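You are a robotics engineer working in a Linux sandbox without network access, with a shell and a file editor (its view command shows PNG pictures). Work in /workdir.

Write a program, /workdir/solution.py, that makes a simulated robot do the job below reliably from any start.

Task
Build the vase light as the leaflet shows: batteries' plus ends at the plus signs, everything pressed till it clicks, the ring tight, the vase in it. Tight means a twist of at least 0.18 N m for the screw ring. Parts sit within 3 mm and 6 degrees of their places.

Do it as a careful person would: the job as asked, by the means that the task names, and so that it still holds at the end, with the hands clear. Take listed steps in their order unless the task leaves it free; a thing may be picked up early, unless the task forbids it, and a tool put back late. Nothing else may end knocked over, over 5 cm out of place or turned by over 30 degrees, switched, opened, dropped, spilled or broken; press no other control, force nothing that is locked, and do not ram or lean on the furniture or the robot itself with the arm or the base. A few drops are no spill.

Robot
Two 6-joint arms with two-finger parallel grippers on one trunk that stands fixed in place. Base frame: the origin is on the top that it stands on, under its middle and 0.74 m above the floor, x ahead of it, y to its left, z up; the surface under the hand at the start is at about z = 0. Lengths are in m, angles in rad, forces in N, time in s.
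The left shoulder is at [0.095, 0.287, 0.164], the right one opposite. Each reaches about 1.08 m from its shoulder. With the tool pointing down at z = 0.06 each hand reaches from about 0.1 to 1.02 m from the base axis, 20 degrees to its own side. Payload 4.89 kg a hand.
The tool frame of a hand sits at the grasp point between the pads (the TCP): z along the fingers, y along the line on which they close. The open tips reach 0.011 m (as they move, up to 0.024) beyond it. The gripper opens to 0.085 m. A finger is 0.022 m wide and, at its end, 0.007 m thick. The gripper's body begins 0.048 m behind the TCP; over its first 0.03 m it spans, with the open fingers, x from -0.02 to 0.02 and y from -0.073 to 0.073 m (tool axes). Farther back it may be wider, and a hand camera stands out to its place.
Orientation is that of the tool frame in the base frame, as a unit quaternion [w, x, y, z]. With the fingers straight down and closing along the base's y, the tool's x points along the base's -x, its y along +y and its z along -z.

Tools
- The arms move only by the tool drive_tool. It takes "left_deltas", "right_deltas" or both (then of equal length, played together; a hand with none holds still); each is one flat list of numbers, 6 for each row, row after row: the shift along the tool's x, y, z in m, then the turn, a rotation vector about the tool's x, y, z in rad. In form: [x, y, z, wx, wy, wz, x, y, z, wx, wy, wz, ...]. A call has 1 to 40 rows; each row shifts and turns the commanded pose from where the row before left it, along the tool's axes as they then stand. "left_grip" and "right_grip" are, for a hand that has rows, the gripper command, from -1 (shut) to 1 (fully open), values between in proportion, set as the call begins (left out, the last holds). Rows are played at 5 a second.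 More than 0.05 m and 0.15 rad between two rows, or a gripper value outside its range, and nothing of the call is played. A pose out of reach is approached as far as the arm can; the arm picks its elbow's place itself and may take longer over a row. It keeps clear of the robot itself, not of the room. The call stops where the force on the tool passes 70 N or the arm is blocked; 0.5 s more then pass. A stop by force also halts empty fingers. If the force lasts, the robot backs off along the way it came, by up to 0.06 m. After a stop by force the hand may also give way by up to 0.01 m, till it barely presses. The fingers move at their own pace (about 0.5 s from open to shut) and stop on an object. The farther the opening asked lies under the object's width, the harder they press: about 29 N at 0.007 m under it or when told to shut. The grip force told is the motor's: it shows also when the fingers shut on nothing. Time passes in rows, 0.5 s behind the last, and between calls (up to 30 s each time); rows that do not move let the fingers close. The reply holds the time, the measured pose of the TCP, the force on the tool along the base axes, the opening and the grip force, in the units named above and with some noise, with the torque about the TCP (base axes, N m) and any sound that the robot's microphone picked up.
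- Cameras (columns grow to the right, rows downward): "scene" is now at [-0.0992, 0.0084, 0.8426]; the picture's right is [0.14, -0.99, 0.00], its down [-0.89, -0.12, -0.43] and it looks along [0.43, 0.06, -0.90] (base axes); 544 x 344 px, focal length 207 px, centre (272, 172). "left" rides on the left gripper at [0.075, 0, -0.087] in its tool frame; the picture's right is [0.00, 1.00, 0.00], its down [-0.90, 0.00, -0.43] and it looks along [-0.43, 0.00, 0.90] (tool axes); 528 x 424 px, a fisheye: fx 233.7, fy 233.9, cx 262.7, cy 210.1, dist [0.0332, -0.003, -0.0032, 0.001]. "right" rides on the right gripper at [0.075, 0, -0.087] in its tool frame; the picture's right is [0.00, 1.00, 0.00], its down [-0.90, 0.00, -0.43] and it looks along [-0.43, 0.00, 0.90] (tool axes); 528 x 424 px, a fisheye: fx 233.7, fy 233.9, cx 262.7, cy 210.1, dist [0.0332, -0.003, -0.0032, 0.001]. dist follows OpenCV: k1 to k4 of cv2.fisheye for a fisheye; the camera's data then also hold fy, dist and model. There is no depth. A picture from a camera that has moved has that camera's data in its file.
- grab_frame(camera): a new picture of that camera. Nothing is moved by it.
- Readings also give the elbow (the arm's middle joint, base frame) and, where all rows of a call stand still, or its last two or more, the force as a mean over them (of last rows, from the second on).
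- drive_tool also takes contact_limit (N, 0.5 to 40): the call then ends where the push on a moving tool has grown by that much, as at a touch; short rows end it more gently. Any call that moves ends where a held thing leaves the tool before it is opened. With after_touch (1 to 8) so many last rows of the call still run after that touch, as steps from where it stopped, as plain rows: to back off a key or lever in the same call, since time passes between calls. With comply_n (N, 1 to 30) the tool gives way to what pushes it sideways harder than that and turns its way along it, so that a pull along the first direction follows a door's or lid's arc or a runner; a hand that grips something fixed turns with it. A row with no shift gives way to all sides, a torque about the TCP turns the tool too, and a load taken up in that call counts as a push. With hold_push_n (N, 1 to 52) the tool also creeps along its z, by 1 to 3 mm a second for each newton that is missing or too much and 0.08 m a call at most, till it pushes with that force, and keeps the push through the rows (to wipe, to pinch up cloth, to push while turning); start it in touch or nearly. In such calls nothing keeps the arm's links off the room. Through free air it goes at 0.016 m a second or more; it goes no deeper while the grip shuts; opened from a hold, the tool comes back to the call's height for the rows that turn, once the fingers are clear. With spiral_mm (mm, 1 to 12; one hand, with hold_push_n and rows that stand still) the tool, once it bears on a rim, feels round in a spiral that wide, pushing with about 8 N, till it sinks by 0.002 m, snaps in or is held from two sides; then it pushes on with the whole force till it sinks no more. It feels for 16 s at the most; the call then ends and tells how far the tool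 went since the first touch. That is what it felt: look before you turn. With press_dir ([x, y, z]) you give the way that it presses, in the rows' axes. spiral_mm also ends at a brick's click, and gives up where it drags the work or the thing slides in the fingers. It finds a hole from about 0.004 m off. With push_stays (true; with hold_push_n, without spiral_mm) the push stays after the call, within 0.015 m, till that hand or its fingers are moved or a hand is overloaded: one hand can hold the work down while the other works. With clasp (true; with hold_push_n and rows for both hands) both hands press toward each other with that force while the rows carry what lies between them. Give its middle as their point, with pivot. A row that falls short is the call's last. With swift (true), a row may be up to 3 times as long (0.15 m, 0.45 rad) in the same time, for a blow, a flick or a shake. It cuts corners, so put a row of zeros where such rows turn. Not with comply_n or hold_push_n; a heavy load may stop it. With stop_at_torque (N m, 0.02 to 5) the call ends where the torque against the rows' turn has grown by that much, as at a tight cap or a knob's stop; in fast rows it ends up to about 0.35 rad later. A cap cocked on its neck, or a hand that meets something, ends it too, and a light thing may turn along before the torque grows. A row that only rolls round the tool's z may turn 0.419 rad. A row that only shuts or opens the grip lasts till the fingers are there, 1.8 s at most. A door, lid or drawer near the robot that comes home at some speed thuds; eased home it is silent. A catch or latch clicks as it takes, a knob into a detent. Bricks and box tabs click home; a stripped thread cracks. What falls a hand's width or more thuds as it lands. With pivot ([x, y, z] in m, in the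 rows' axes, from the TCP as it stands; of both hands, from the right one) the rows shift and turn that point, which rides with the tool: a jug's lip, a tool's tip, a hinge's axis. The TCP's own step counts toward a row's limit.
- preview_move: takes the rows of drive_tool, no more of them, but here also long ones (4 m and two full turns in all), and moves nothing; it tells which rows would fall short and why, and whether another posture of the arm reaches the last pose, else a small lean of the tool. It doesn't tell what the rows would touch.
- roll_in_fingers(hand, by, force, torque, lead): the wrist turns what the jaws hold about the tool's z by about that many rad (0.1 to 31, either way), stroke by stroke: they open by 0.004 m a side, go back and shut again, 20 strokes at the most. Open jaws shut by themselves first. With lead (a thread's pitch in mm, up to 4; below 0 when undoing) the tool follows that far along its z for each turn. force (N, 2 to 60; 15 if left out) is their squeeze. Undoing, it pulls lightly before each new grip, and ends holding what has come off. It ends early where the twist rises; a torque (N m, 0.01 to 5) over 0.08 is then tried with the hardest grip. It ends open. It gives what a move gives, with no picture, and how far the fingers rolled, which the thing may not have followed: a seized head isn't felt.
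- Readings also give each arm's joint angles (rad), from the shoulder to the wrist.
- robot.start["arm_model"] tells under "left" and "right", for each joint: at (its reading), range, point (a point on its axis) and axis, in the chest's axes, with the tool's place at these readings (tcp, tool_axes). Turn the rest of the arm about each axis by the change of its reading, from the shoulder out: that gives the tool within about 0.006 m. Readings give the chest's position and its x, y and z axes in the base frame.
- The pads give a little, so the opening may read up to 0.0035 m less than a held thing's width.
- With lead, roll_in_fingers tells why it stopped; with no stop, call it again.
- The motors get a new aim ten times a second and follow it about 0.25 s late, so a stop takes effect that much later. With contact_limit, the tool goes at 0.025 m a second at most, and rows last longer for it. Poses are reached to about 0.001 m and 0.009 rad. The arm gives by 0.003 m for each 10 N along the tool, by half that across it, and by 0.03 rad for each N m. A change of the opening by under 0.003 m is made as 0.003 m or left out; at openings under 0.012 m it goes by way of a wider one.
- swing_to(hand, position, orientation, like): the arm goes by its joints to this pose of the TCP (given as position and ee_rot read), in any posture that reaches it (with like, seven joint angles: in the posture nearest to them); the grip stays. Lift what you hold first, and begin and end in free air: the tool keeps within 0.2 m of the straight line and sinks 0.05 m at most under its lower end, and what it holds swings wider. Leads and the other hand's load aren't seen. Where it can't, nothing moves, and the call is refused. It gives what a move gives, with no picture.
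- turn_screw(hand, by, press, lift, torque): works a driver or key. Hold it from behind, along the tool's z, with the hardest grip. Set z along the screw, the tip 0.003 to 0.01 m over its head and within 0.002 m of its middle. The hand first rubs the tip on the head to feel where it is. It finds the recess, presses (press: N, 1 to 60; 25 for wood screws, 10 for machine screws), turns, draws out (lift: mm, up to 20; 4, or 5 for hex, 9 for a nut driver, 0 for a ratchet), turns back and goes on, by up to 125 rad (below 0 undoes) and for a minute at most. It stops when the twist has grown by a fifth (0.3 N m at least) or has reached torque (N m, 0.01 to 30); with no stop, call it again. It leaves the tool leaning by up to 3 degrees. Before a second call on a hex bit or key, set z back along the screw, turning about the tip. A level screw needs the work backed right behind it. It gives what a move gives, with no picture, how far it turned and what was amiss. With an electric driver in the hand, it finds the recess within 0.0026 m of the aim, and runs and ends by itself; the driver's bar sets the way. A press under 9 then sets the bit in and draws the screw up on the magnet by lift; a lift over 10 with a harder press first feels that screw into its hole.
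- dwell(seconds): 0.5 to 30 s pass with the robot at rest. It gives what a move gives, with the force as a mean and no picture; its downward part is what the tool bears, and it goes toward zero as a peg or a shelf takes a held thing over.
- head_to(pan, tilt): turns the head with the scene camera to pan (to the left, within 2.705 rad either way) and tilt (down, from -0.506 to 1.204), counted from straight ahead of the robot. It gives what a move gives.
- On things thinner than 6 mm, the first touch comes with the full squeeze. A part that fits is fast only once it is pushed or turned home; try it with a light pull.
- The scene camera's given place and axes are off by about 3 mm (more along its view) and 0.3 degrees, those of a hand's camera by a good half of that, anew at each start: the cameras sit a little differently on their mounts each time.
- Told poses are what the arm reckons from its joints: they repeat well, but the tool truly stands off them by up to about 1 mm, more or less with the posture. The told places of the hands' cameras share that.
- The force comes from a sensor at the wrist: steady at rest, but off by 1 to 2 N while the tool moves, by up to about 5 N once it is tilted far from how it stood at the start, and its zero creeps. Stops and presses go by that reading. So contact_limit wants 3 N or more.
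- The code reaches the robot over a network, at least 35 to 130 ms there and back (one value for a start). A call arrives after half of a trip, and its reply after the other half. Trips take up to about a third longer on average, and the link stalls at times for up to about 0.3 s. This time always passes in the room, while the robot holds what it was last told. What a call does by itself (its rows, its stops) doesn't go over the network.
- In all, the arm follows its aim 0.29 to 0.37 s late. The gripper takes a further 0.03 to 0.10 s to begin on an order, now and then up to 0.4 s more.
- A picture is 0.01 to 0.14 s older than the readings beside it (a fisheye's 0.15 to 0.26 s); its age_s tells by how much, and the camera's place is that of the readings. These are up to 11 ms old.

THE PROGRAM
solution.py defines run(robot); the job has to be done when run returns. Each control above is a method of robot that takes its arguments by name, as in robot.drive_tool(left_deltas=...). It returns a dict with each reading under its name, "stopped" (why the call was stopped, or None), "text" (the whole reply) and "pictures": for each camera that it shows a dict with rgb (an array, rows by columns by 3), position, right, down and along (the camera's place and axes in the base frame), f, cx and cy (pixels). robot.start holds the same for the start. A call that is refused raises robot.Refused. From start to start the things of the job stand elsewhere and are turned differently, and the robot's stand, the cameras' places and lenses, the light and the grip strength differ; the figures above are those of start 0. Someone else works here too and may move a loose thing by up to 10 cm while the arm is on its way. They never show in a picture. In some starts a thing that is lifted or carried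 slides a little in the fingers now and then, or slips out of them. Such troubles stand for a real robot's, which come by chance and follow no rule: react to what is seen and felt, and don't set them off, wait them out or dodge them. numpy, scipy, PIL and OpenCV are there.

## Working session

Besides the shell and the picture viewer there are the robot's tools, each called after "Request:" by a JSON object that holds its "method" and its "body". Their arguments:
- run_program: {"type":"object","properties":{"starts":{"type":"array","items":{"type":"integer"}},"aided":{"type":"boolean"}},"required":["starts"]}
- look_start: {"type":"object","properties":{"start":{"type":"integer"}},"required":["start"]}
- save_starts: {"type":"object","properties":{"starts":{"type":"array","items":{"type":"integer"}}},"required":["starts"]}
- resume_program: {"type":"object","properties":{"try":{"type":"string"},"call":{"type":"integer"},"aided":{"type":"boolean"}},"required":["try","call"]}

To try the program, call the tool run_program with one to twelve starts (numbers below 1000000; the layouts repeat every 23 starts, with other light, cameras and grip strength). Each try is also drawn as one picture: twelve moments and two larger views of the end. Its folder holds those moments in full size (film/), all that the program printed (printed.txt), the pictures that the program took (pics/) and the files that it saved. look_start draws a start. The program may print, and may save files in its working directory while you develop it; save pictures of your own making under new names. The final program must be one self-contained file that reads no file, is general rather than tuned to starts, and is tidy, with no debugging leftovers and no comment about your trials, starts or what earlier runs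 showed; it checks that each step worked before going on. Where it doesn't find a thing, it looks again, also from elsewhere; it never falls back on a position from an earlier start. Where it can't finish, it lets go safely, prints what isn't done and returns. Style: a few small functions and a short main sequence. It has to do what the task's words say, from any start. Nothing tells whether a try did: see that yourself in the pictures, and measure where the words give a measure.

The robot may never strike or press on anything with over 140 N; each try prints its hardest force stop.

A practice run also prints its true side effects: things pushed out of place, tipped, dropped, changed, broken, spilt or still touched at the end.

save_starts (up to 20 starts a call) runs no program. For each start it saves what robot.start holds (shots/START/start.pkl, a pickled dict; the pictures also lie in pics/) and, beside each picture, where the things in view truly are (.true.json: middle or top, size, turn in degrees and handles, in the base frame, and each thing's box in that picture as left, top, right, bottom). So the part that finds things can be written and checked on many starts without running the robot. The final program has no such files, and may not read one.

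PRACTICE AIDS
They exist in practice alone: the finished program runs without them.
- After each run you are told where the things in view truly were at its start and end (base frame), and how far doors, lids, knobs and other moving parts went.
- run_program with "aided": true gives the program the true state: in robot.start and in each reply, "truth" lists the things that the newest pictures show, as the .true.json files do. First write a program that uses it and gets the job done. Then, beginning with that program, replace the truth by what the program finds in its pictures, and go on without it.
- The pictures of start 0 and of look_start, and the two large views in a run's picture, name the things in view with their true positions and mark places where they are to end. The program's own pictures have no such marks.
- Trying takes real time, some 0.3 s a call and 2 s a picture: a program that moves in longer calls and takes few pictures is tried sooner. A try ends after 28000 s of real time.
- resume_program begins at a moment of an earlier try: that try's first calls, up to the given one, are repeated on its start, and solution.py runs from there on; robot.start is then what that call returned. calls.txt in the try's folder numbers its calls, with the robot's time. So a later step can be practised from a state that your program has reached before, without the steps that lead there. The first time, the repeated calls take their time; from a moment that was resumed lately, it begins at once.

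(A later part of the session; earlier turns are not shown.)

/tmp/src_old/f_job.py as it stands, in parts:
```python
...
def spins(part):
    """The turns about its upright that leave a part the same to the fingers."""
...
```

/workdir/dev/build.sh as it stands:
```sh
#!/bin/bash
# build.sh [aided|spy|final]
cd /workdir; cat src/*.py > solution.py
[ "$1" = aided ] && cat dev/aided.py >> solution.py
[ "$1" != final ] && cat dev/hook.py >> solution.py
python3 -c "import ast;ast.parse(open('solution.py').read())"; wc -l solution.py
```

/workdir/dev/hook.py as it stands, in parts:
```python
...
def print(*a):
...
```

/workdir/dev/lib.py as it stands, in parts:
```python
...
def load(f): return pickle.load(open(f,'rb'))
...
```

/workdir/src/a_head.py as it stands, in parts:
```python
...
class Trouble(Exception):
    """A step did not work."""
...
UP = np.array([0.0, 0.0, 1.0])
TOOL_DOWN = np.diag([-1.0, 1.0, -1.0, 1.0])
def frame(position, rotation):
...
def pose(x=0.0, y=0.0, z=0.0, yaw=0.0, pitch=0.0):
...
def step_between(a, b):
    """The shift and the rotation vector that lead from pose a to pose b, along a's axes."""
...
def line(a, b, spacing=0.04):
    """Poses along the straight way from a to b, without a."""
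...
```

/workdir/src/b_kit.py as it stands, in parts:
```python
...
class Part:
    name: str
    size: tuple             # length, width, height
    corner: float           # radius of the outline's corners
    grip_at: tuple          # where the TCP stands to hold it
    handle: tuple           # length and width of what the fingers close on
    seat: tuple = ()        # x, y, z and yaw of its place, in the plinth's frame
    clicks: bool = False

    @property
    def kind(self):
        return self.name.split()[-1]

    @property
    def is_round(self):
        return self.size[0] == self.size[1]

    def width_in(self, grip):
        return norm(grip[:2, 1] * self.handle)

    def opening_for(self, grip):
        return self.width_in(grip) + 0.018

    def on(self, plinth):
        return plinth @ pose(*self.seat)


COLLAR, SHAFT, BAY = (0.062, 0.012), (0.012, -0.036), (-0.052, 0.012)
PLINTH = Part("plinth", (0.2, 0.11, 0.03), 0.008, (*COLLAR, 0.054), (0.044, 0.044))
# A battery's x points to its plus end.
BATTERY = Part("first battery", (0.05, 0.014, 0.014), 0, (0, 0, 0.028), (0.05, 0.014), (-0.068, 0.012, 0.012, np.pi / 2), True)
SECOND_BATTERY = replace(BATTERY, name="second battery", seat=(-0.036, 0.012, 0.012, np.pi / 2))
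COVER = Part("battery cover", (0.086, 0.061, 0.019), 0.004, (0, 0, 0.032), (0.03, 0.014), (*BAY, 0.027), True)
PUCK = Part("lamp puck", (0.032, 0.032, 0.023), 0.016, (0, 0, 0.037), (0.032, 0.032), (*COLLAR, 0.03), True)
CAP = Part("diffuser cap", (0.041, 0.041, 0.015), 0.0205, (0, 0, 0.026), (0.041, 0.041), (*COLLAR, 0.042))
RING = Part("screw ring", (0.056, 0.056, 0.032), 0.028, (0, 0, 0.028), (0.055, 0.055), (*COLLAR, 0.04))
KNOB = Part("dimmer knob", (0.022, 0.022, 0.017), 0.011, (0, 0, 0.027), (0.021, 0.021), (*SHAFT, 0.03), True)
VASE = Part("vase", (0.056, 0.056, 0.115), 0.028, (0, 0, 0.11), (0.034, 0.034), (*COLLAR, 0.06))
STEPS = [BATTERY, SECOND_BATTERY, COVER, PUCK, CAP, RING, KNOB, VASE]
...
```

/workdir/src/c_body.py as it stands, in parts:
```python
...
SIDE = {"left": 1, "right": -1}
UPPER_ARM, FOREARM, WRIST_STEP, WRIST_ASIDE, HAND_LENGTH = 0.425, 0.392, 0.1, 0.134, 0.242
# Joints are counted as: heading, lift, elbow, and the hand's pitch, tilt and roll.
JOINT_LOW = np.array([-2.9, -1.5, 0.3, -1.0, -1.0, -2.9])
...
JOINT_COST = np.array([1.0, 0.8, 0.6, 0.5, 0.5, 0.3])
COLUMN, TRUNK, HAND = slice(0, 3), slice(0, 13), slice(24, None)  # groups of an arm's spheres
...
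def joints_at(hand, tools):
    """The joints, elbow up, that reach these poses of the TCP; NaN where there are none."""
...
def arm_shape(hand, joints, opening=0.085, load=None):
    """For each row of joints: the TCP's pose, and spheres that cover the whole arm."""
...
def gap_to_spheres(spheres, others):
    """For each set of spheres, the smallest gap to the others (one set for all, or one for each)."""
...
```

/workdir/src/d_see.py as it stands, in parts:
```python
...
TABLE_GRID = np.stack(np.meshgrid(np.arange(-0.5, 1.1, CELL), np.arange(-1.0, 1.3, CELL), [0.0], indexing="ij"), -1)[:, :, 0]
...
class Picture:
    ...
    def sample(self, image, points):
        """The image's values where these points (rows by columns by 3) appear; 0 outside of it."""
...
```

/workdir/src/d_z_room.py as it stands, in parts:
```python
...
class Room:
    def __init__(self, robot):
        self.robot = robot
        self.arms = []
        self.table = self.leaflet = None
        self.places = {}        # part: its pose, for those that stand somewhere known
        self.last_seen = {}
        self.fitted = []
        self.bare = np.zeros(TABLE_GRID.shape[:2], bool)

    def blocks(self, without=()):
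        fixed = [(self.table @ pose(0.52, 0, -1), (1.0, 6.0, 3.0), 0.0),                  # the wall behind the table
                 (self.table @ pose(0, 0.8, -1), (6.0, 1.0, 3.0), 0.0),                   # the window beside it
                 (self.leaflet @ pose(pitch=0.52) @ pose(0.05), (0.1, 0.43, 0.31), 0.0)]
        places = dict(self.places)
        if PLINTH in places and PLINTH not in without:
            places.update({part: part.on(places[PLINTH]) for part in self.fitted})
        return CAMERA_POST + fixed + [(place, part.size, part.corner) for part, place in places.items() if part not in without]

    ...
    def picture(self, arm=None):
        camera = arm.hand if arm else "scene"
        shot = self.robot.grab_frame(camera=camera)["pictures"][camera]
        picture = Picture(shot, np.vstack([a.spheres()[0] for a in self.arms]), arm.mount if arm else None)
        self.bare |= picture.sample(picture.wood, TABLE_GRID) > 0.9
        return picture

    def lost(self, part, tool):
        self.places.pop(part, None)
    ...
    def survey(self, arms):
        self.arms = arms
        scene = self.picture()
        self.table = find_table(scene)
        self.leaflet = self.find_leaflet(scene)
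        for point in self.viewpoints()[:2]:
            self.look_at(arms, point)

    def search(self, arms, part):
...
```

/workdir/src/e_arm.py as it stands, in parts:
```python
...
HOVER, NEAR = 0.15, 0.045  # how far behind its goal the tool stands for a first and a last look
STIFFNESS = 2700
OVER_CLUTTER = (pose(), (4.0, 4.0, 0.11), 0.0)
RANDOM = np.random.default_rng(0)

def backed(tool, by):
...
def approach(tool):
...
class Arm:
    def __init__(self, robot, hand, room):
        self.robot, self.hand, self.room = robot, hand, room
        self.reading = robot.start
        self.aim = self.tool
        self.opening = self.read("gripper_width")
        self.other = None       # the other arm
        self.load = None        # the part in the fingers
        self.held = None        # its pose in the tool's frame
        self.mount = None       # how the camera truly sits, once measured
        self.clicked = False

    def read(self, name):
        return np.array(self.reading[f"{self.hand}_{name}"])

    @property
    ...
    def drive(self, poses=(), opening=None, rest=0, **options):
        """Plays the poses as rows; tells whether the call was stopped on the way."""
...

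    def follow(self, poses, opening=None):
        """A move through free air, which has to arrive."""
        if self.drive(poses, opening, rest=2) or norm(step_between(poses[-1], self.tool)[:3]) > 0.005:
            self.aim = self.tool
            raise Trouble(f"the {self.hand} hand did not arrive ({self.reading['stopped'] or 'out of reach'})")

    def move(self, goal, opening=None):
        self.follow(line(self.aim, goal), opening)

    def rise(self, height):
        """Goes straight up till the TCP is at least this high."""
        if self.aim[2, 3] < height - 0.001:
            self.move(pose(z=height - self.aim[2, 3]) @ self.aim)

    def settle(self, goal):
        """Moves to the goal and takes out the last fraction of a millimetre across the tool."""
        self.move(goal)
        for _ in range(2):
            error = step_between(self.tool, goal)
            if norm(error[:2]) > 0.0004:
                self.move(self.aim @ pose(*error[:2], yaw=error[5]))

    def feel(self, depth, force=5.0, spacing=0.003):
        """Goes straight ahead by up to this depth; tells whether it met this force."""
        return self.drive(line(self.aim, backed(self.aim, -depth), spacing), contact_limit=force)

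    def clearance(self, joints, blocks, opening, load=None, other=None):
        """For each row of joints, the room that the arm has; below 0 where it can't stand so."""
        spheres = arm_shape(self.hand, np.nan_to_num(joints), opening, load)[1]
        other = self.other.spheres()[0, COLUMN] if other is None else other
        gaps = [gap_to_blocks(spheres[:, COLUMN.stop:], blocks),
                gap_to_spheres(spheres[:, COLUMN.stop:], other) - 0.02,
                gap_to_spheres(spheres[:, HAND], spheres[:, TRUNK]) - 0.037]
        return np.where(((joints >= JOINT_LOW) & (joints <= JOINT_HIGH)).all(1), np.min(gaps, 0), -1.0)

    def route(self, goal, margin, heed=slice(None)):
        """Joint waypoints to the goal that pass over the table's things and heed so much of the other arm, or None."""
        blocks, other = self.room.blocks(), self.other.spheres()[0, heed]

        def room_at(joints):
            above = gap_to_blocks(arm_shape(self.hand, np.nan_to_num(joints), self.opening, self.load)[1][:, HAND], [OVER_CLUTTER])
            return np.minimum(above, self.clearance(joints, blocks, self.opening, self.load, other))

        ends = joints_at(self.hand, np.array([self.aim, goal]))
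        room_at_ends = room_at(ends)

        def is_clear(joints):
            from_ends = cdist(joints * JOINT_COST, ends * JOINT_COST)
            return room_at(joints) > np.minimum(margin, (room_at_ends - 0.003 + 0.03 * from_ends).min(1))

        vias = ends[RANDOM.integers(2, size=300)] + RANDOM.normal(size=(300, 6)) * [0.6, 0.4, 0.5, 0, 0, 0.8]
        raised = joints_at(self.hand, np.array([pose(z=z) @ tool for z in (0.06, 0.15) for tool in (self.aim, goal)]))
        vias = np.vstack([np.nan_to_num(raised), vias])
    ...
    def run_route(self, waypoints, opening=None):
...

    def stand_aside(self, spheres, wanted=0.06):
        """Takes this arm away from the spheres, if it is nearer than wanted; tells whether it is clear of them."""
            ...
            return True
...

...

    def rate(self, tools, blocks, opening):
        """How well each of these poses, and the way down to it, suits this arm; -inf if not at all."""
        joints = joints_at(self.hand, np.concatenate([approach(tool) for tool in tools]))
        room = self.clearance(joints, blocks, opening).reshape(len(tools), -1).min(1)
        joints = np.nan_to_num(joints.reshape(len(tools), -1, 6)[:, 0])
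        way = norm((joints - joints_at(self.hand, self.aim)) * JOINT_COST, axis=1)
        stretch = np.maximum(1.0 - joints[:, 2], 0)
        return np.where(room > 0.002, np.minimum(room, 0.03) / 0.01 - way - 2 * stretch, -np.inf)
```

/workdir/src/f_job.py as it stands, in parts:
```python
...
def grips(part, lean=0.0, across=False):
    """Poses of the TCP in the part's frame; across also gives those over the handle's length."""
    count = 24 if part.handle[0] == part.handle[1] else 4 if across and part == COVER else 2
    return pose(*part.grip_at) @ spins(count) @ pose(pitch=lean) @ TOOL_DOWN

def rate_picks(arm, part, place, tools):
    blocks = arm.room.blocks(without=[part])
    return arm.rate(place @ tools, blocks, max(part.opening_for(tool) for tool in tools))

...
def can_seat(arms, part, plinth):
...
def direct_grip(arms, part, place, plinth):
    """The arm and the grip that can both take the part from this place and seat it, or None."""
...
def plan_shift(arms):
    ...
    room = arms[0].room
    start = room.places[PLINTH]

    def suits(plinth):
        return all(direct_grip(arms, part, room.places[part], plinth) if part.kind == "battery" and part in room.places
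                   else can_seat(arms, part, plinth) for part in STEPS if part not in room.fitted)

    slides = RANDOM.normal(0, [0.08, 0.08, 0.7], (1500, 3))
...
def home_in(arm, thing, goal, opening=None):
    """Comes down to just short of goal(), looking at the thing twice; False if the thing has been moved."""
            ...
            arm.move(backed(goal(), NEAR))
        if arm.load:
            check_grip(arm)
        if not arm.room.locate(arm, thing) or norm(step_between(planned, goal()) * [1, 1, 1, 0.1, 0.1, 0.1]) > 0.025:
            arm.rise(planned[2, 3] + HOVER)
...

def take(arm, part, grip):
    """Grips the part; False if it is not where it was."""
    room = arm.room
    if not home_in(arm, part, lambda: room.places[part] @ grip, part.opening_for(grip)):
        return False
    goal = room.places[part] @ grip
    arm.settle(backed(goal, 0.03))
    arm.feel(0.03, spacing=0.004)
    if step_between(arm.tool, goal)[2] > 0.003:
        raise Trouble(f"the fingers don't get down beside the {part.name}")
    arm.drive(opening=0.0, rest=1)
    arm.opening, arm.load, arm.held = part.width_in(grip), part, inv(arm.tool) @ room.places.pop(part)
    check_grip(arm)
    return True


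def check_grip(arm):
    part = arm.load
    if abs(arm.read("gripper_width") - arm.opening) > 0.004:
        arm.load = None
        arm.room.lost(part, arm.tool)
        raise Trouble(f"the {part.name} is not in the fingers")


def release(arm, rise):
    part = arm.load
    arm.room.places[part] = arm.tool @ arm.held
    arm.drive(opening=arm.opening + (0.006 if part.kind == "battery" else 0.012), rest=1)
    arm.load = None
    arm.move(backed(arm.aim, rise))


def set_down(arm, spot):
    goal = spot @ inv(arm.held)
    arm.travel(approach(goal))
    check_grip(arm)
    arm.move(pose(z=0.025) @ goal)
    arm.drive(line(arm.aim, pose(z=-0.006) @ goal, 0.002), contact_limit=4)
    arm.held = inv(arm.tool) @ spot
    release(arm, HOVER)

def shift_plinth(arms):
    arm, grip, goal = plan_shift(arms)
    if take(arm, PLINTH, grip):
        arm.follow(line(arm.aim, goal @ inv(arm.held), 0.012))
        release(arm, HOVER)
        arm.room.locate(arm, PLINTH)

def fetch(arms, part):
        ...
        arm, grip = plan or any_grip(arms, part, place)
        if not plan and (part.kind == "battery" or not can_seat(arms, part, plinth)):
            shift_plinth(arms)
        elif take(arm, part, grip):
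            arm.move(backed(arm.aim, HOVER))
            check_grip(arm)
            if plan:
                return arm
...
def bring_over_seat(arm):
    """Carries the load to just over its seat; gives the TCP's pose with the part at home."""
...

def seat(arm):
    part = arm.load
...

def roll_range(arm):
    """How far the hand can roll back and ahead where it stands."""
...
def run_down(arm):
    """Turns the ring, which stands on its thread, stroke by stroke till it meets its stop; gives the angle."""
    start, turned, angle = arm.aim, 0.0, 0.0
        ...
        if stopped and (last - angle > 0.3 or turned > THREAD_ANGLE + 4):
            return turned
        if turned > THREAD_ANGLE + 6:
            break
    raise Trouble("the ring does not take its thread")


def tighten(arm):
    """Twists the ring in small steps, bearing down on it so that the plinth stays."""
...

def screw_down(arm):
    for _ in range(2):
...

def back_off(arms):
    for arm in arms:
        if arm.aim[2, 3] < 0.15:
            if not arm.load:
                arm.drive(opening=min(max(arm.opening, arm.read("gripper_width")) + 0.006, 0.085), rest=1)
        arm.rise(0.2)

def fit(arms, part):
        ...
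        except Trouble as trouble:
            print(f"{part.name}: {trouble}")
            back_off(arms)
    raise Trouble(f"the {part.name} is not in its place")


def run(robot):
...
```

Request:
{"method": "resume_program", "body": {"try": "016_start4", "call": 32, "aided": true}}

```text
start 4: the program ran to its end; ended at 71 s after 15 calls; force stops 0; side effects: vl base is still touched; vl cell0 is still touched; picture: runs/018_start4/film.png
truly, at the start (base frame, m): walnut plinth middle [0.248, -0.095, 0.021], turned -21.0 degrees; diffuser cap middle [0.414, -0.172, 0.008], turned 26.0 degrees; orange bud vase middle [0.393, -0.352, 0.058], turned 9.0 degrees; battery middle [0.217, 0.249, 0.015], turned -97.0 degrees; battery middle [0.212, 0.205, 0.015], turned -97.0 degrees; battery cover middle [0.2, 0.428, 0.01], turned -87.0 degrees; lamp puck middle [0.211, 0.053, 0.012], turned -147.0 degrees; screw ring middle [0.05, -0.129, 0.016], turned -169.0 degrees; dimmer knob middle [0.325, 0.402, 0.009], turned -62.0 degrees; leaflet middle [0.634, -0.122, 0.133], turned -99.0 degrees; cell holder middle [0.215, 0.228, 0.006], turned -97.0 degrees
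truly, at the end (base frame, m): walnut plinth middle [0.248, -0.096, 0.021], turned -21.0 degrees; diffuser cap middle [0.414, -0.172, 0.008], turned 26.0 degrees; battery middle [0.189, -0.06, 0.021], turned -21.0 degrees; battery middle [0.212, 0.205, 0.015], turned -97.0 degrees; battery cover middle [0.2, 0.428, 0.01], turned -87.0 degrees; lamp puck middle [0.211, 0.053, 0.012], turned -147.0 degrees; screw ring middle [0.05, -0.129, 0.016], turned -169.0 degrees; cell holder middle [0.215, 0.228, 0.006], turned -97.0 degrees; leaflet middle [0.634, -0.122, 0.133], turned -99.0 degrees
 [0.1888, -0.0588, 0.045] Ft [-1.3  0.8  2.3] M [-0.05, -0.06, 0.03] 0.0141 ['stopped in row 11 (right hand): the force on the tool changed by as mu']
[('plinth', [0.247, -0.096, 0.021], -21.0, 0, [0.0, 0.042]), ('attery', [0.189, -0.06, 0.023], -21.0, 13, [0.015, 0.032])]
0 [0.1888, -0.0588, 0.045] Ft [-0.5  0.8 -1. ] M [-0.13, 0.01, 0.03] 0.0141 []
1 [0.1888, -0.0587, 0.045] Ft [ 0.8  1.1 -3.6] M [0.01, -0.08, 0.0] 0.0141 []
2 [0.1888, -0.0587, 0.045] Ft [ 1.1  1.2 -6.6] M [-0.11, -0.03, 0.0] 0.0141 []
3 [0.1886, -0.0586, 0.0438] Ft [ 1.1  1.4 -6.1] M [-0.09, -0.06, 0.02] 0.0141 []
4 [0.1886, -0.0586, 0.0433] Ft [ 2.4  1.1 -8. ] M [0.02, -0.05, 0.02] 0.0141 []
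5 [0.1886, -0.0586, 0.0433] Ft [ 2.4  1.2 -9.6] M [-0.07, -0.02, 0.01] 0.0141 []
6 [0.1887, -0.0587, 0.0431] Ft [  3.6   1.5 -12.5] M [-0.01, -0.04, 0.02] 0.0141 []
7 [0.1887, -0.0587, 0.0431] Ft [  4.4   2.1 -15.3] M [-0.04, -0.07, 0.02] 0.0141 []
8 [0.1887, -0.0587, 0.0431] Ft [  5.2   1.8 -18.4] M [-0.02, -0.01, 0.0] 0.0141 []
9 [0.1887, -0.0587, 0.0431] Ft [  6.1   2.2 -21. ] M [-0.01, -0.03, 0.0] 0.0141 []
10 [0.1887, -0.0588, 0.043] Ft [  6.8   2.6 -23.9] M [-0.02, -0.04, 0.02] 0.0141 []
11 [0.1887, -0.0588, 0.043] Ft [  7.9   3.  -27.6] M [0.0, -0.07, 0.02] 0.0141 []
12 [0.1887, -0.0588, 0.043] Ft [  8.9   2.8 -30.3] M [0.06, -0.02, 0.02] 0.0141 []
[('plinth', [0.248, -0.096, 0.021], -21.0, 0, [0.0, 0.042]), ('attery', [0.189, -0.06, 0.021], -21.0, 13, [0.013, 0.03])]
```

```bash
cd /workdir; python3 - <<'EOF'
s=open('src/e_arm.py').read()
s=s.replace('''        self.clicked = False

''','''        self.clicked = False
        self.barred = np.full((1, 6), np.inf)   # joints that turned out not to be reachable
        self.retreat = None     # its shoulder and upper arm, turned as far out of the other's way as they go

''',1)
i=s.index('    def follow('); j=s.index('    def move(')
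s=s[:i]+'''    def follow(self, poses, opening=None):
        """A move through free air, which has to arrive with its load."""
        for _ in range(2):
            stopped = self.drive(poses, opening, rest=2)
            self.check_grip()
            short = norm(step_between(poses[-1], self.tool)[:3])
            if short < 0.003:
                return
            self.aim, poses = self.tool, line(self.tool, poses[-1])
            if stopped or short > 0.02:
                break
        self.barred = np.vstack([self.barred, joints_at(self.hand, poses[-1])])
        raise Trouble(f"the {self.hand} hand did not arrive")

    def check_grip(self):
        part = self.load
        if part and abs(self.read("gripper_width") - self.opening) > 0.004:
            self.load = None
            self.room.lost(part, self.tool)
            raise Trouble(f"the {part.name} is not in the fingers")

'''+s[j:]
s=s.replace('''        return self.drive(line(self.aim, backed(self.aim, -depth), spacing), contact_limit=force)
''','''        stopped = self.drive(line(self.aim, backed(self.aim, -depth), spacing), contact_limit=force)
        push = -self.read("contact_force") @ self.aim[:3, 2]
        if push > 8:
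            self.drive([backed(self.aim, (push - 3) / STIFFNESS)])
        return stopped or push > force / 2
''').replace('tells whether it met this force."""','tells whether it met this force, and eases off."""')
s=s.replace("other = self.other.spheres()[0, COLUMN] if other is None else other","other = self.other.retreat if other is None else other")
s=s.replace('''    def route(self, goal, margin, heed=slice(None)):
        """Joint waypoints to the goal that pass over the table's things and heed so much of the other arm, or None."""
        blocks, other = self.room.blocks(), self.other.spheres()[0, heed]
''','''    def route(self, goal, margin, other):
        """Joint waypoints to the goal that pass over the table's things and by the other spheres, or None."""
        blocks = self.room.blocks()
''')
s=s.replace('''        room_at_ends = room_at(ends)
''','''        room_at_ends = room_at(ends)
        if gap_to_spheres(self.spheres(goal[None])[:, COLUMN.stop:], other)[0] < 0.02:
            return None
''')
i=s.index('    def stand_aside'); j=s.index('    def rate(')
s=s[:i]+'''    def stands(self):
        """Rows of joints at which this arm can wait, from turned inward to as far outward as it gets."""
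        stands, here = [], joints_at(self.hand, self.aim)
        for heading in np.linspace(-0.8, 2.8, 19) * SIDE[self.hand]:
            folds = np.array([[heading, lift, elbow, 0, 0, here[5]] for lift, elbow in FOLDS])
            free = self.clearance(folds, self.room.blocks(), self.opening, self.load, self.other.spheres()[0, COLUMN]) > 0.012
            if not free.any() and (heading - here[0]) * SIDE[self.hand] > 0:
                break
            stands += list(folds[free])
        return np.array(stands or [here])

    def stand_aside(self, spheres, wanted=0.06):
        """Takes this arm away from the spheres, if it is nearer than wanted; tells whether it is clear of them."""
        gap = gap_to_spheres(self.spheres(), spheres)[0]
        if gap < wanted:
            stands, other = self.stands(), self.other.spheres()[0]
            tools, shapes = arm_shape(self.hand, stands, self.opening, self.load)
            away = gap_to_spheres(shapes[:, COLUMN.stop:], spheres)
            merit = np.minimum(away, wanted + 0.08) - 0.02 * norm((stands - joints_at(self.hand, self.aim)) * JOINT_COST, axis=1)
            merit += np.minimum(self.clearance(stands, self.room.blocks(), self.opening, self.load, other), 0.05)
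            routes = (self.route(tools[i], 0.008, other) for i in np.argsort(-merit)[:5] if away[i] > gap + 0.01)
            waypoints = next((route for route in routes if route is not None), None)
            if waypoints is not None:
                self.run_route(waypoints)
        return gap_to_spheres(self.spheres()[:, COLUMN.stop:], spheres)[0] > 0.025

    def travel(self, tools, opening=None):
        """Goes to the first of these poses, with the other arm out of the way of them all."""
        needed = joints_at(self.hand, np.array(tools))
        for margin in (0.02, 0.01, 0.005, 0.002):
            spheres = arm_shape(self.hand, needed, self.opening, self.load)[1][:, COLUMN.stop:].reshape(-1, 4)
            if not self.other.stand_aside(spheres):
                self.stand_aside(self.other.spheres()[0], 0.25)
                self.other.stand_aside(spheres)
            waypoints = self.route(tools[0], margin, self.other.spheres()[0])
            if waypoints is not None:
                return self.run_route(waypoints, opening)
            waypoints = self.route(tools[0], margin, self.other.retreat)
            if waypoints is not None:
                needed = np.vstack([needed, *np.linspace(waypoints[:-1], waypoints[1:], 8)])
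        self.barred = np.vstack([self.barred, needed[0]])
        raise Trouble(f"the {self.hand} arm finds no free way")

'''+s[j:]
s=s.replace('''        room = self.clearance(joints, blocks, opening).reshape(len(tools), -1).min(1)
''','''        room = self.clearance(joints, blocks, opening)
        room[cdist(np.nan_to_num(joints), self.barred).min(1) < 0.15] = -1
        room = room.reshape(len(tools), -1).min(1)
''')
s=s.replace("RANDOM = np","FOLDS = [(-0.1, 1.7), (-0.5, 1.9), (0.2, 1.3), (-0.15, 2.0), (0.2, 1.65)]  # lift and elbow of a waiting arm\nRANDOM = np")
open('src/e_arm.py','w').write(s)

s=open('src/d_z_room.py').read()
s=s.replace('''        self.leaflet = self.find_leaflet(scene)
''','''        self.leaflet = self.find_leaflet(scene)
        for arm in arms:
            arm.retreat = arm_shape(arm.hand, arm.stands()[-1:])[1][0, TRUNK]
''')
s=s.replace('''        self.fitted = []
''','''        self.fitted = []
        self.emptied = []       # poses in the batteries' holder, which stays on the table
''')
s=s.replace('''        places = dict(self.places)
''','''        fixed += [(place @ pose(z=-place[2, 3]), (0.08, 0.05, 0.011), 0.0) for place in self.emptied]
        places = dict(self.places)
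''')
open('src/d_z_room.py','w').write(s)

s=open('src/f_job.py').read()
s=s.replace("return pose(*part.grip_at) @ spins(count) @ pose(pitch=lean) @ TOOL_DOWN","return pose(*part.grip_at) @ spins(count) @ pose(z=-0.016, pitch=lean) @ pose(z=0.016) @ TOOL_DOWN")
s=s.replace('''    blocks = arm.room.blocks(without=[part])
''','''    blocks = arm.room.blocks(without=[part, PLINTH] if place[2, 3] > 0.01 else [part])
''')
s=s.replace('''        if arm.load:
            check_grip(arm)
''','')
i=s.index('def take('); j=s.index('def shift_plinth')
s=s[:i]+'''def take(arm, part, grip):
    """Grips the part; False if it is not where it was."""
    room = arm.room
    if not home_in(arm, part, lambda: room.places[part] @ grip, part.opening_for(grip)):
        return False
    goal = room.places[part] @ grip
    arm.settle(backed(goal, 0.03))
    arm.feel(0.03, spacing=0.004)
    short = step_between(arm.tool, goal)[2]
    if short > 0.009:
        raise Trouble(f"the fingers don't get down beside the {part.name}")
    arm.drive(opening=0.0, rest=1)
    arm.opening, arm.load, arm.held = part.width_in(grip), part, inv(goal) @ room.places[part]
    arm.check_grip()
    if part.kind == "battery" and 0.004 < room.places[part][2, 3] < 0.01:
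        room.emptied.append(room.places[part])
    del room.places[part]
    return True


def release(arm, rise):
    part = arm.load
    arm.room.places[part] = arm.tool @ arm.held
    arm.load = None
    arm.drive(opening=arm.opening + (0.006 if part.kind == "battery" else 0.012), rest=1)
    arm.move(backed(arm.aim, rise))


def set_down(arm, spot):
    goal = spot @ inv(arm.held)
    arm.travel(approach(goal))
    arm.move(pose(z=0.025) @ goal)
    arm.drive(line(arm.aim, pose(z=-0.006) @ goal, 0.002), contact_limit=4)
    arm.check_grip()
    arm.held = inv(arm.tool) @ spot
    release(arm, HOVER)


'''+s[j:]
s=s.replace('''        if not plan and (part.kind == "battery" or not can_seat(arms, part, plinth)):
''','''        if not plan and (part.kind == "battery" and grip[2, 2] < -0.99 or not can_seat(arms, part, plinth)):
''')
s=s.replace('''            arm.move(backed(arm.aim, HOVER))
            check_grip(arm)
''','''            arm.move(backed(arm.aim, HOVER))
''')
s=s.replace('''        return all(direct_grip(arms, part, room.places[part], plinth) if part.kind == "battery" and part in room.places
                   else can_seat(arms, part, plinth) for part in STEPS if part not in room.fitted)
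''','''        return (all(direct_grip(arms, part, room.places[part], plinth) for part in batteries)
                and all(can_seat(arms, part, plinth) for part in STEPS if part not in room.fitted))
''').replace('''    start = room.places[PLINTH]

''','''    start = room.places[PLINTH]
    batteries = [part for part, place in room.places.items() if part.kind == "battery"
                 and any(np.isfinite(rate_picks(arm, part, place, grips(part))).any() for arm in arms)]

''')
i=s.index('def seat(arm)'); j=s.index('def roll_range')
s=s[:i]+'''def press_home(arm, part):
    """Presses a part that lies loosely in its place with the shut fingertips."""
    top = part.on(arm.room.places[PLINTH])[:3, 3] + (part.size[2] + FINGERTIPS) * UP
    arm.drive(opening=0.0, rest=1)
    arm.settle(frame(top + (part.rests + 0.006) * UP, arm.aim[:3, :3]))
    arm.feel(part.rests + 0.021, 30, 0.0012)
    arm.move(frame(top + 0.03 * UP, arm.aim[:3, :3]))


def seat(arm):
    room, part = arm.room, arm.load
    home = bring_over_seat(arm)
    arm.settle(backed(home, 0.022))
    arm.clicked = False
    touched = arm.feel(0.028, 5, 0.002)
    arm.check_grip()
    high = step_between(arm.tool, home)[2]
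    print(part.name, "touch", (step_between(arm.tool, home)[:3] * 1000).round(1), touched)
    if not (touched or arm.clicked) or high > part.rests + 0.004:
        raise Trouble(f"the {part.name} does not go in")
    if part.rests and not arm.clicked:
        arm.feel(high + 0.012, 22, 0.0012)
        print(part.name, "pressed", (step_between(arm.tool, home)[:3] * 1000).round(1), arm.clicked)
    if part == RING:
        screw_down(arm)
    room.fitted.append(part)
    release(arm, NEAR)
    del room.places[part]
    room.locate(arm, PLINTH)
    if part.rests and not arm.clicked:
        print("NO CLICK", part.name)
        press_home(arm, part)
        print("NO CLICK, pressed", arm.clicked)
    arm.rise(home[2, 3] + HOVER)


'''+s[j:]
s=s.replace('''        if arm.aim[2, 3] < 0.15:
            if not arm.load:
                arm.drive(opening=min(max(arm.opening, arm.read("gripper_width")) + 0.006, 0.085), rest=1)
''','''        if arm.aim[2, 3] < 0.13 and not arm.load and arm.read("grasp_force") > 5:
            arm.drive(opening=min(arm.read("gripper_width") + 0.008, 0.085), rest=1)
''')
s=s.replace('''            print(f"{part.name}: {trouble}")
            back_off(arms)
''','''            print(f"{part.name}: {trouble}")
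            back_off(arms)
            if part in arms[0].room.fitted:
                return
''')
open('src/f_job.py','w').write(s)

s=open('src/b_kit.py').read()
s=s.replace("    clicks: bool = False\n","    rests: float = 0        # how high over its place it rests before it is pressed in; 0 if it needs no press\n")
s=s.replace("np.pi / 2), True)\n","np.pi / 2), 0.004)\n",1).replace("0.027), True)","0.027), 0.0015)").replace("(*COLLAR, 0.03), True)","(*COLLAR, 0.03), 0.009)").replace("(*SHAFT, 0.03), True)","(*SHAFT, 0.03), 0.0015)")
open('src/b_kit.py','w').write(s)
s=open('src/c_body.py').read()
s=s.replace("# Joints are","FINGERTIPS = 0.024  # how far the shut fingers reach beyond the TCP\n# Joints are")
open('src/c_body.py','w').write(s)
EOF
cat > dev/allfake.sh <<'EOF'
cd /workdir; (timeout 500 python3 dev/fake.py 0 1 2 3 4 5 6 7 8 9 10 > /tmp/f1.txt 2>&1 & timeout 500 python3 dev/fake.py 11 12 13 14 15 16 17 18 19 20 21 22 > /tmp/f2.txt 2>&1; wait); cat /tmp/f1.txt /tmp/f2.txt | sed 's/calls.*pics [0-9]*//; s/(0.00,-*0) //g'| cut -c1-260
EOF
bash dev/allfake.sh
```

```text
0 cpu 1 t 49  l:bat ['second battery: no hand gets at the second battery', 'second battery: no hand gets at the second battery', 'second battery: no hand gets at the second battery', 'second battery: no hand gets at the second battery', 'Not done: the second b
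1 cpu 6 t 53  l:bat ['second battery: no hand gets at the second battery', 'second battery: no hand gets at the second battery', 'second battery: no hand gets at the second battery', 'second battery: no hand gets at the second battery', 'Not done: the second b
2 cpu 1 t 56  r:bat ['second battery: no hand gets at the second battery', 'second battery: no hand gets at the second battery', 'second battery: no hand gets at the second battery', 'second battery: no hand gets at the second battery', 'Not done: the second b
3 cpu 1 t 53  l:bat ['second battery: no hand gets at the second battery', 'second battery: no hand gets at the second battery', 'second battery: no hand gets at the second battery', 'second battery: no hand gets at the second battery', 'Not done: the second b
4 cpu 1 t 51  r:bat ['second battery: no hand gets at the second battery', 'second battery: no hand gets at the second battery', 'second battery: no hand gets at the second battery', 'second battery: no hand gets at the second battery', 'Not done: the second b
5 cpu 2 t 59  l:pli (0.02,15) l:bat ['second battery: no hand gets at the second battery', 'second battery: no hand gets at the second battery', 'second battery: no hand gets at the second battery', 'second battery: no hand gets at the second battery', 'Not do
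6 cpu 9 t 83  r:pli (0.07,17) l:bat ['second battery: no hand gets at the second battery', 'second battery: no hand gets at the second battery', 'second battery: no hand gets at the second battery', 'second battery: no hand gets at the second battery', 'Not do
7 cpu 7 t 64  l:pli (0.04,55) l:bat ['second battery: no hand gets at the second battery', 'second battery: no hand gets at the second battery', 'second battery: no hand gets at the second battery', 'second battery: no hand gets at the second battery', 'Not do
8 cpu 1 t 50  l:bat ['second battery: no hand gets at the second battery', 'second battery: no hand gets at the second battery', 'second battery: no hand gets at the second battery', 'second battery: no hand gets at the second battery', 'Not done: the second b
9 cpu 1 t 56  l:bat ['second battery: no hand gets at the second battery', 'second battery: no hand gets at the second battery', 'second battery: no hand gets at the second battery', 'second battery: no hand gets at the second battery', 'Not done: the second b
10 cpu 1 t 55  l:bat ['second battery: no hand gets at the second battery', 'second battery: no hand gets at the second battery', 'second battery: no hand gets at the second battery', 'second battery: no hand gets at the second battery', 'Not done: the second 
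11 cpu 1 t 50  r:bat ['second battery: no hand gets at the second battery', 'second battery: no hand gets at the second battery', 'second battery: no hand gets at the second battery', 'second battery: no hand gets at the second battery', 'Not done: the second 
12 cpu 1 t 84  l:bat/0.2 l:bat ['second battery: no hand gets at the second battery', 'second battery: no hand gets at the second battery', 'second battery: no hand gets at the second battery', 'second battery: no hand gets at the second battery', 'Not done: t
13 cpu 1 t 51  l:bat ['second battery: no hand gets at the second battery', 'second battery: no hand gets at the second battery', 'second battery: no hand gets at the second battery', 'second battery: no hand gets at the second battery', 'Not done: the second 
14 cpu 1 t 56  l:bat ['second battery: no hand gets at the second battery', 'second battery: no hand gets at the second battery', 'second battery: no hand gets at the second battery', 'second battery: no hand gets at the second battery', 'Not done: the second 
15 cpu 1 t 54  l:bat ['second battery: no hand gets at the second battery', 'second battery: no hand gets at the second battery', 'second battery: no hand gets at the second battery', 'second battery: no hand gets at the second battery', 'Not done: the second 
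16 cpu 1 t 52  l:bat ['second battery: no hand gets at the second battery', 'second battery: no hand gets at the second battery', 'second battery: no hand gets at the second battery', 'second battery: no hand gets at the second battery', 'Not done: the second 
17 cpu 1 t 46  l:bat ['second battery: no hand gets at the second battery', 'second battery: no hand gets at the second battery', 'second battery: no hand gets at the second battery', 'second battery: no hand gets at the second battery', 'Not done: the second 
18 cpu 6 t 82  r:pli (0.04,25) l:bat ['second battery: no hand gets at the second battery', 'second battery: no hand gets at the second battery', 'second battery: no hand gets at the second battery', 'second battery: no hand gets at the second battery', 'Not d
19 cpu 1 t 49  l:bat ['second battery: no hand gets at the second battery', 'second battery: no hand gets at the second battery', 'second battery: no hand gets at the second battery', 'second battery: no hand gets at the second battery', 'Not done: the second 
20 cpu 2 t 65  l:pli (0.03,-3) l:bat ['second battery: no hand gets at the second battery', 'second battery: no hand gets at the second battery', 'second battery: no hand gets at the second battery', 'second battery: no hand gets at the second battery', 'Not d
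21 cpu 7 t 72  l:pli (0.01,-5) l:bat ['second battery: no hand gets at the second battery', 'second battery: no hand gets at the second battery', 'second battery: no hand gets at the second battery', 'second battery: no hand gets at the second battery', 'Not d
22 cpu 1 t 44  l:bat ['second battery: no hand gets at the second battery', 'second battery: no hand gets at the second battery', 'second battery: no hand gets at the second battery', 'second battery: no hand gets at the second battery', 'Not done: the second 
```

```bash
cd /workdir; python3 - <<'EOF'
s=open('src/d_z_room.py').read()
s=s.replace('''        self.emptied = []       # poses in the batteries' holder, which stays on the table
''','')
s=s.replace('''        fixed += [(place @ pose(z=-place[2, 3]), (0.08, 0.05, 0.011), 0.0) for place in self.emptied]
''','')
s=s.replace('''        self.bare = np.zeros(TABLE_GRID.shape[:2], bool)
''','''        self.bare = np.zeros(TABLE_GRID.shape[:2], bool)
        self.holder = self.bare.copy()      # where the batteries' holder stands, which looks like wood
''')
s=s.replace("        self.bare |= picture.sample(picture.wood, TABLE_GRID) > 0.9\n","        self.bare = (self.bare | (picture.sample(picture.wood, TABLE_GRID) > 0.9)) & ~self.holder\n")
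s=s.replace('''        return picture

''','''        for part, place in self.places.items():
            if part.kind == "battery" and 0.004 < place[2, 3] < 0.01:
                self.holder |= norm(TABLE_GRID - place[:3, 3], axis=2) < 0.05
        return picture

''',1)
open('src/d_z_room.py','w').write(s)
s=open('src/f_job.py').read()
s=s.replace('''    if part.kind == "battery" and 0.004 < room.places[part][2, 3] < 0.01:
        room.emptied.append(room.places[part])
''','').replace('''inv(goal) @ room.places[part]
    arm.check_grip()
    del room.places[part]
''','''inv(goal) @ room.places.pop(part)
    arm.check_grip()
''')
s=s.replace('''        arm.follow(line(arm.aim, goal @ inv(arm.held), 0.012))
        release(arm, HOVER)
''','''        arm.drive(line(arm.aim, goal @ inv(arm.held), 0.012), rest=2)
        release(arm, HOVER)
''')
s=s.replace('''    if part == RING:
        screw_down(arm)
    room.fitted''','''    if part == RING and not any(run_down(arm) and tighten(arm) for _ in range(2)):
        print("NO CLICK ring not tight")
    room.fitted''')
i=s.index('def screw_down'); j=s.index('def back_off'); s=s[:i]+s[j:]
s=s.replace('''till it meets its stop; gives the angle."""''','''till it meets its stop; False if it meets none."""''')
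s=s.replace('''            return turned
''','''            return True
''').replace('''    raise Trouble("the ring does not take its thread")
''','''    return False
''')
open('src/f_job.py','w').write(s)
EOF
bash dev/allfake.sh
```

```text
0 cpu 4 t 280  l:bat l:cov l:puc l:cap l:rin r:kno r:vas []
1 cpu 9 t 295  l:bat l:cov l:puc l:cap l:rin/0.2 l:rin l:kno r:vas []
2 cpu 11 t 322  r:bat r:cov r:puc l:cap/0.4 l:cap l:rin l:kno l:vas []
3 cpu 4 t 278  l:bat l:cov/0.2 l:cov l:puc l:cap l:rin l:kno l:vas []
4 cpu 5 t 306  r:bat l:cov/0.5 r:cov r:puc r:cap r:rin r:kno r:vas []
5 cpu 11 t 318  l:pli (0.00,35) l:bat l:cov/0.2 l:cov r:puc r:cap r:rin r:kno/0.2 l:kno r:vas []
6 cpu 35 t 373  r:pli (0.08,17) l:bat l:cov/0.4 l:cov r:puc r:cap/0.2 r:cap r:rin l:kno r:kno r:vas []
7 cpu 11 t 263  l:pli (0.07,33) l:bat l:cov l:puc l:cap l:rin l:kno l:vas []
8 cpu 6 t 278  l:bat l:cov l:puc l:cap l:rin r:kno r:vas []
9 cpu 13 t 350  l:bat l:cov r:puc l:puc l:cap r:rin l:rin l:kno l:vas []
10 cpu 3 t 306  l:bat l:cov l:puc r:cap r:rin r:kno/0.2 l:kno l:vas []
11 cpu 5 t 329  r:bat r:cov/0.4 l:cov l:puc l:cap l:rin/0.2 l:rin l:kno l:vas []
12 cpu 5 t 345  l:bat/0.2 l:bat l:cov l:puc l:cap/0.2 l:cap r:rin l:kno r:vas []
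13 cpu 9 t 278  l:bat l:cov r:puc r:cap r:rin l:kno r:vas []
14 cpu 4 t 273  l:bat r:cov r:puc r:cap r:rin l:kno l:vas []
15 cpu 4 t 282  l:bat l:cov r:puc r:cap r:rin l:kno l:vas []
16 cpu 4 t 293  l:bat l:cov l:puc l:cap/0.2 l:cap r:rin r:kno r:vas []
17 cpu 28 t 317  l:bat l:pli (0.01,-4) l:bat l:cov l:puc l:cap r:rin l:kno r:kno l:vas []
18 cpu 13 t 323  r:pli (0.04,25) l:bat l:cov r:puc r:cap r:rin l:kno r:kno r:vas []
19 cpu 5 t 289  l:bat r:cov r:puc r:cap l:rin r:kno r:vas []
20 cpu 9 t 299  l:pli (0.03,9) l:bat l:cov l:puc l:cap r:rin l:kno l:vas []
21 cpu 25 t 346  l:pli (0.01,-5) l:bat l:cov r:puc l:puc l:cap r:rin l:rin l:kno l:vas []
22 cpu 3 t 267  l:bat r:cov r:puc r:cap l:rin l:kno l:vas []
```

```bash
cd /workdir; dev/build.sh aided; df -h /workdir | tail -1; du -sh runs
```

```text
984 solution.py
/dev/vda        252G  2.2G   79G   3% /
591M	runs
```

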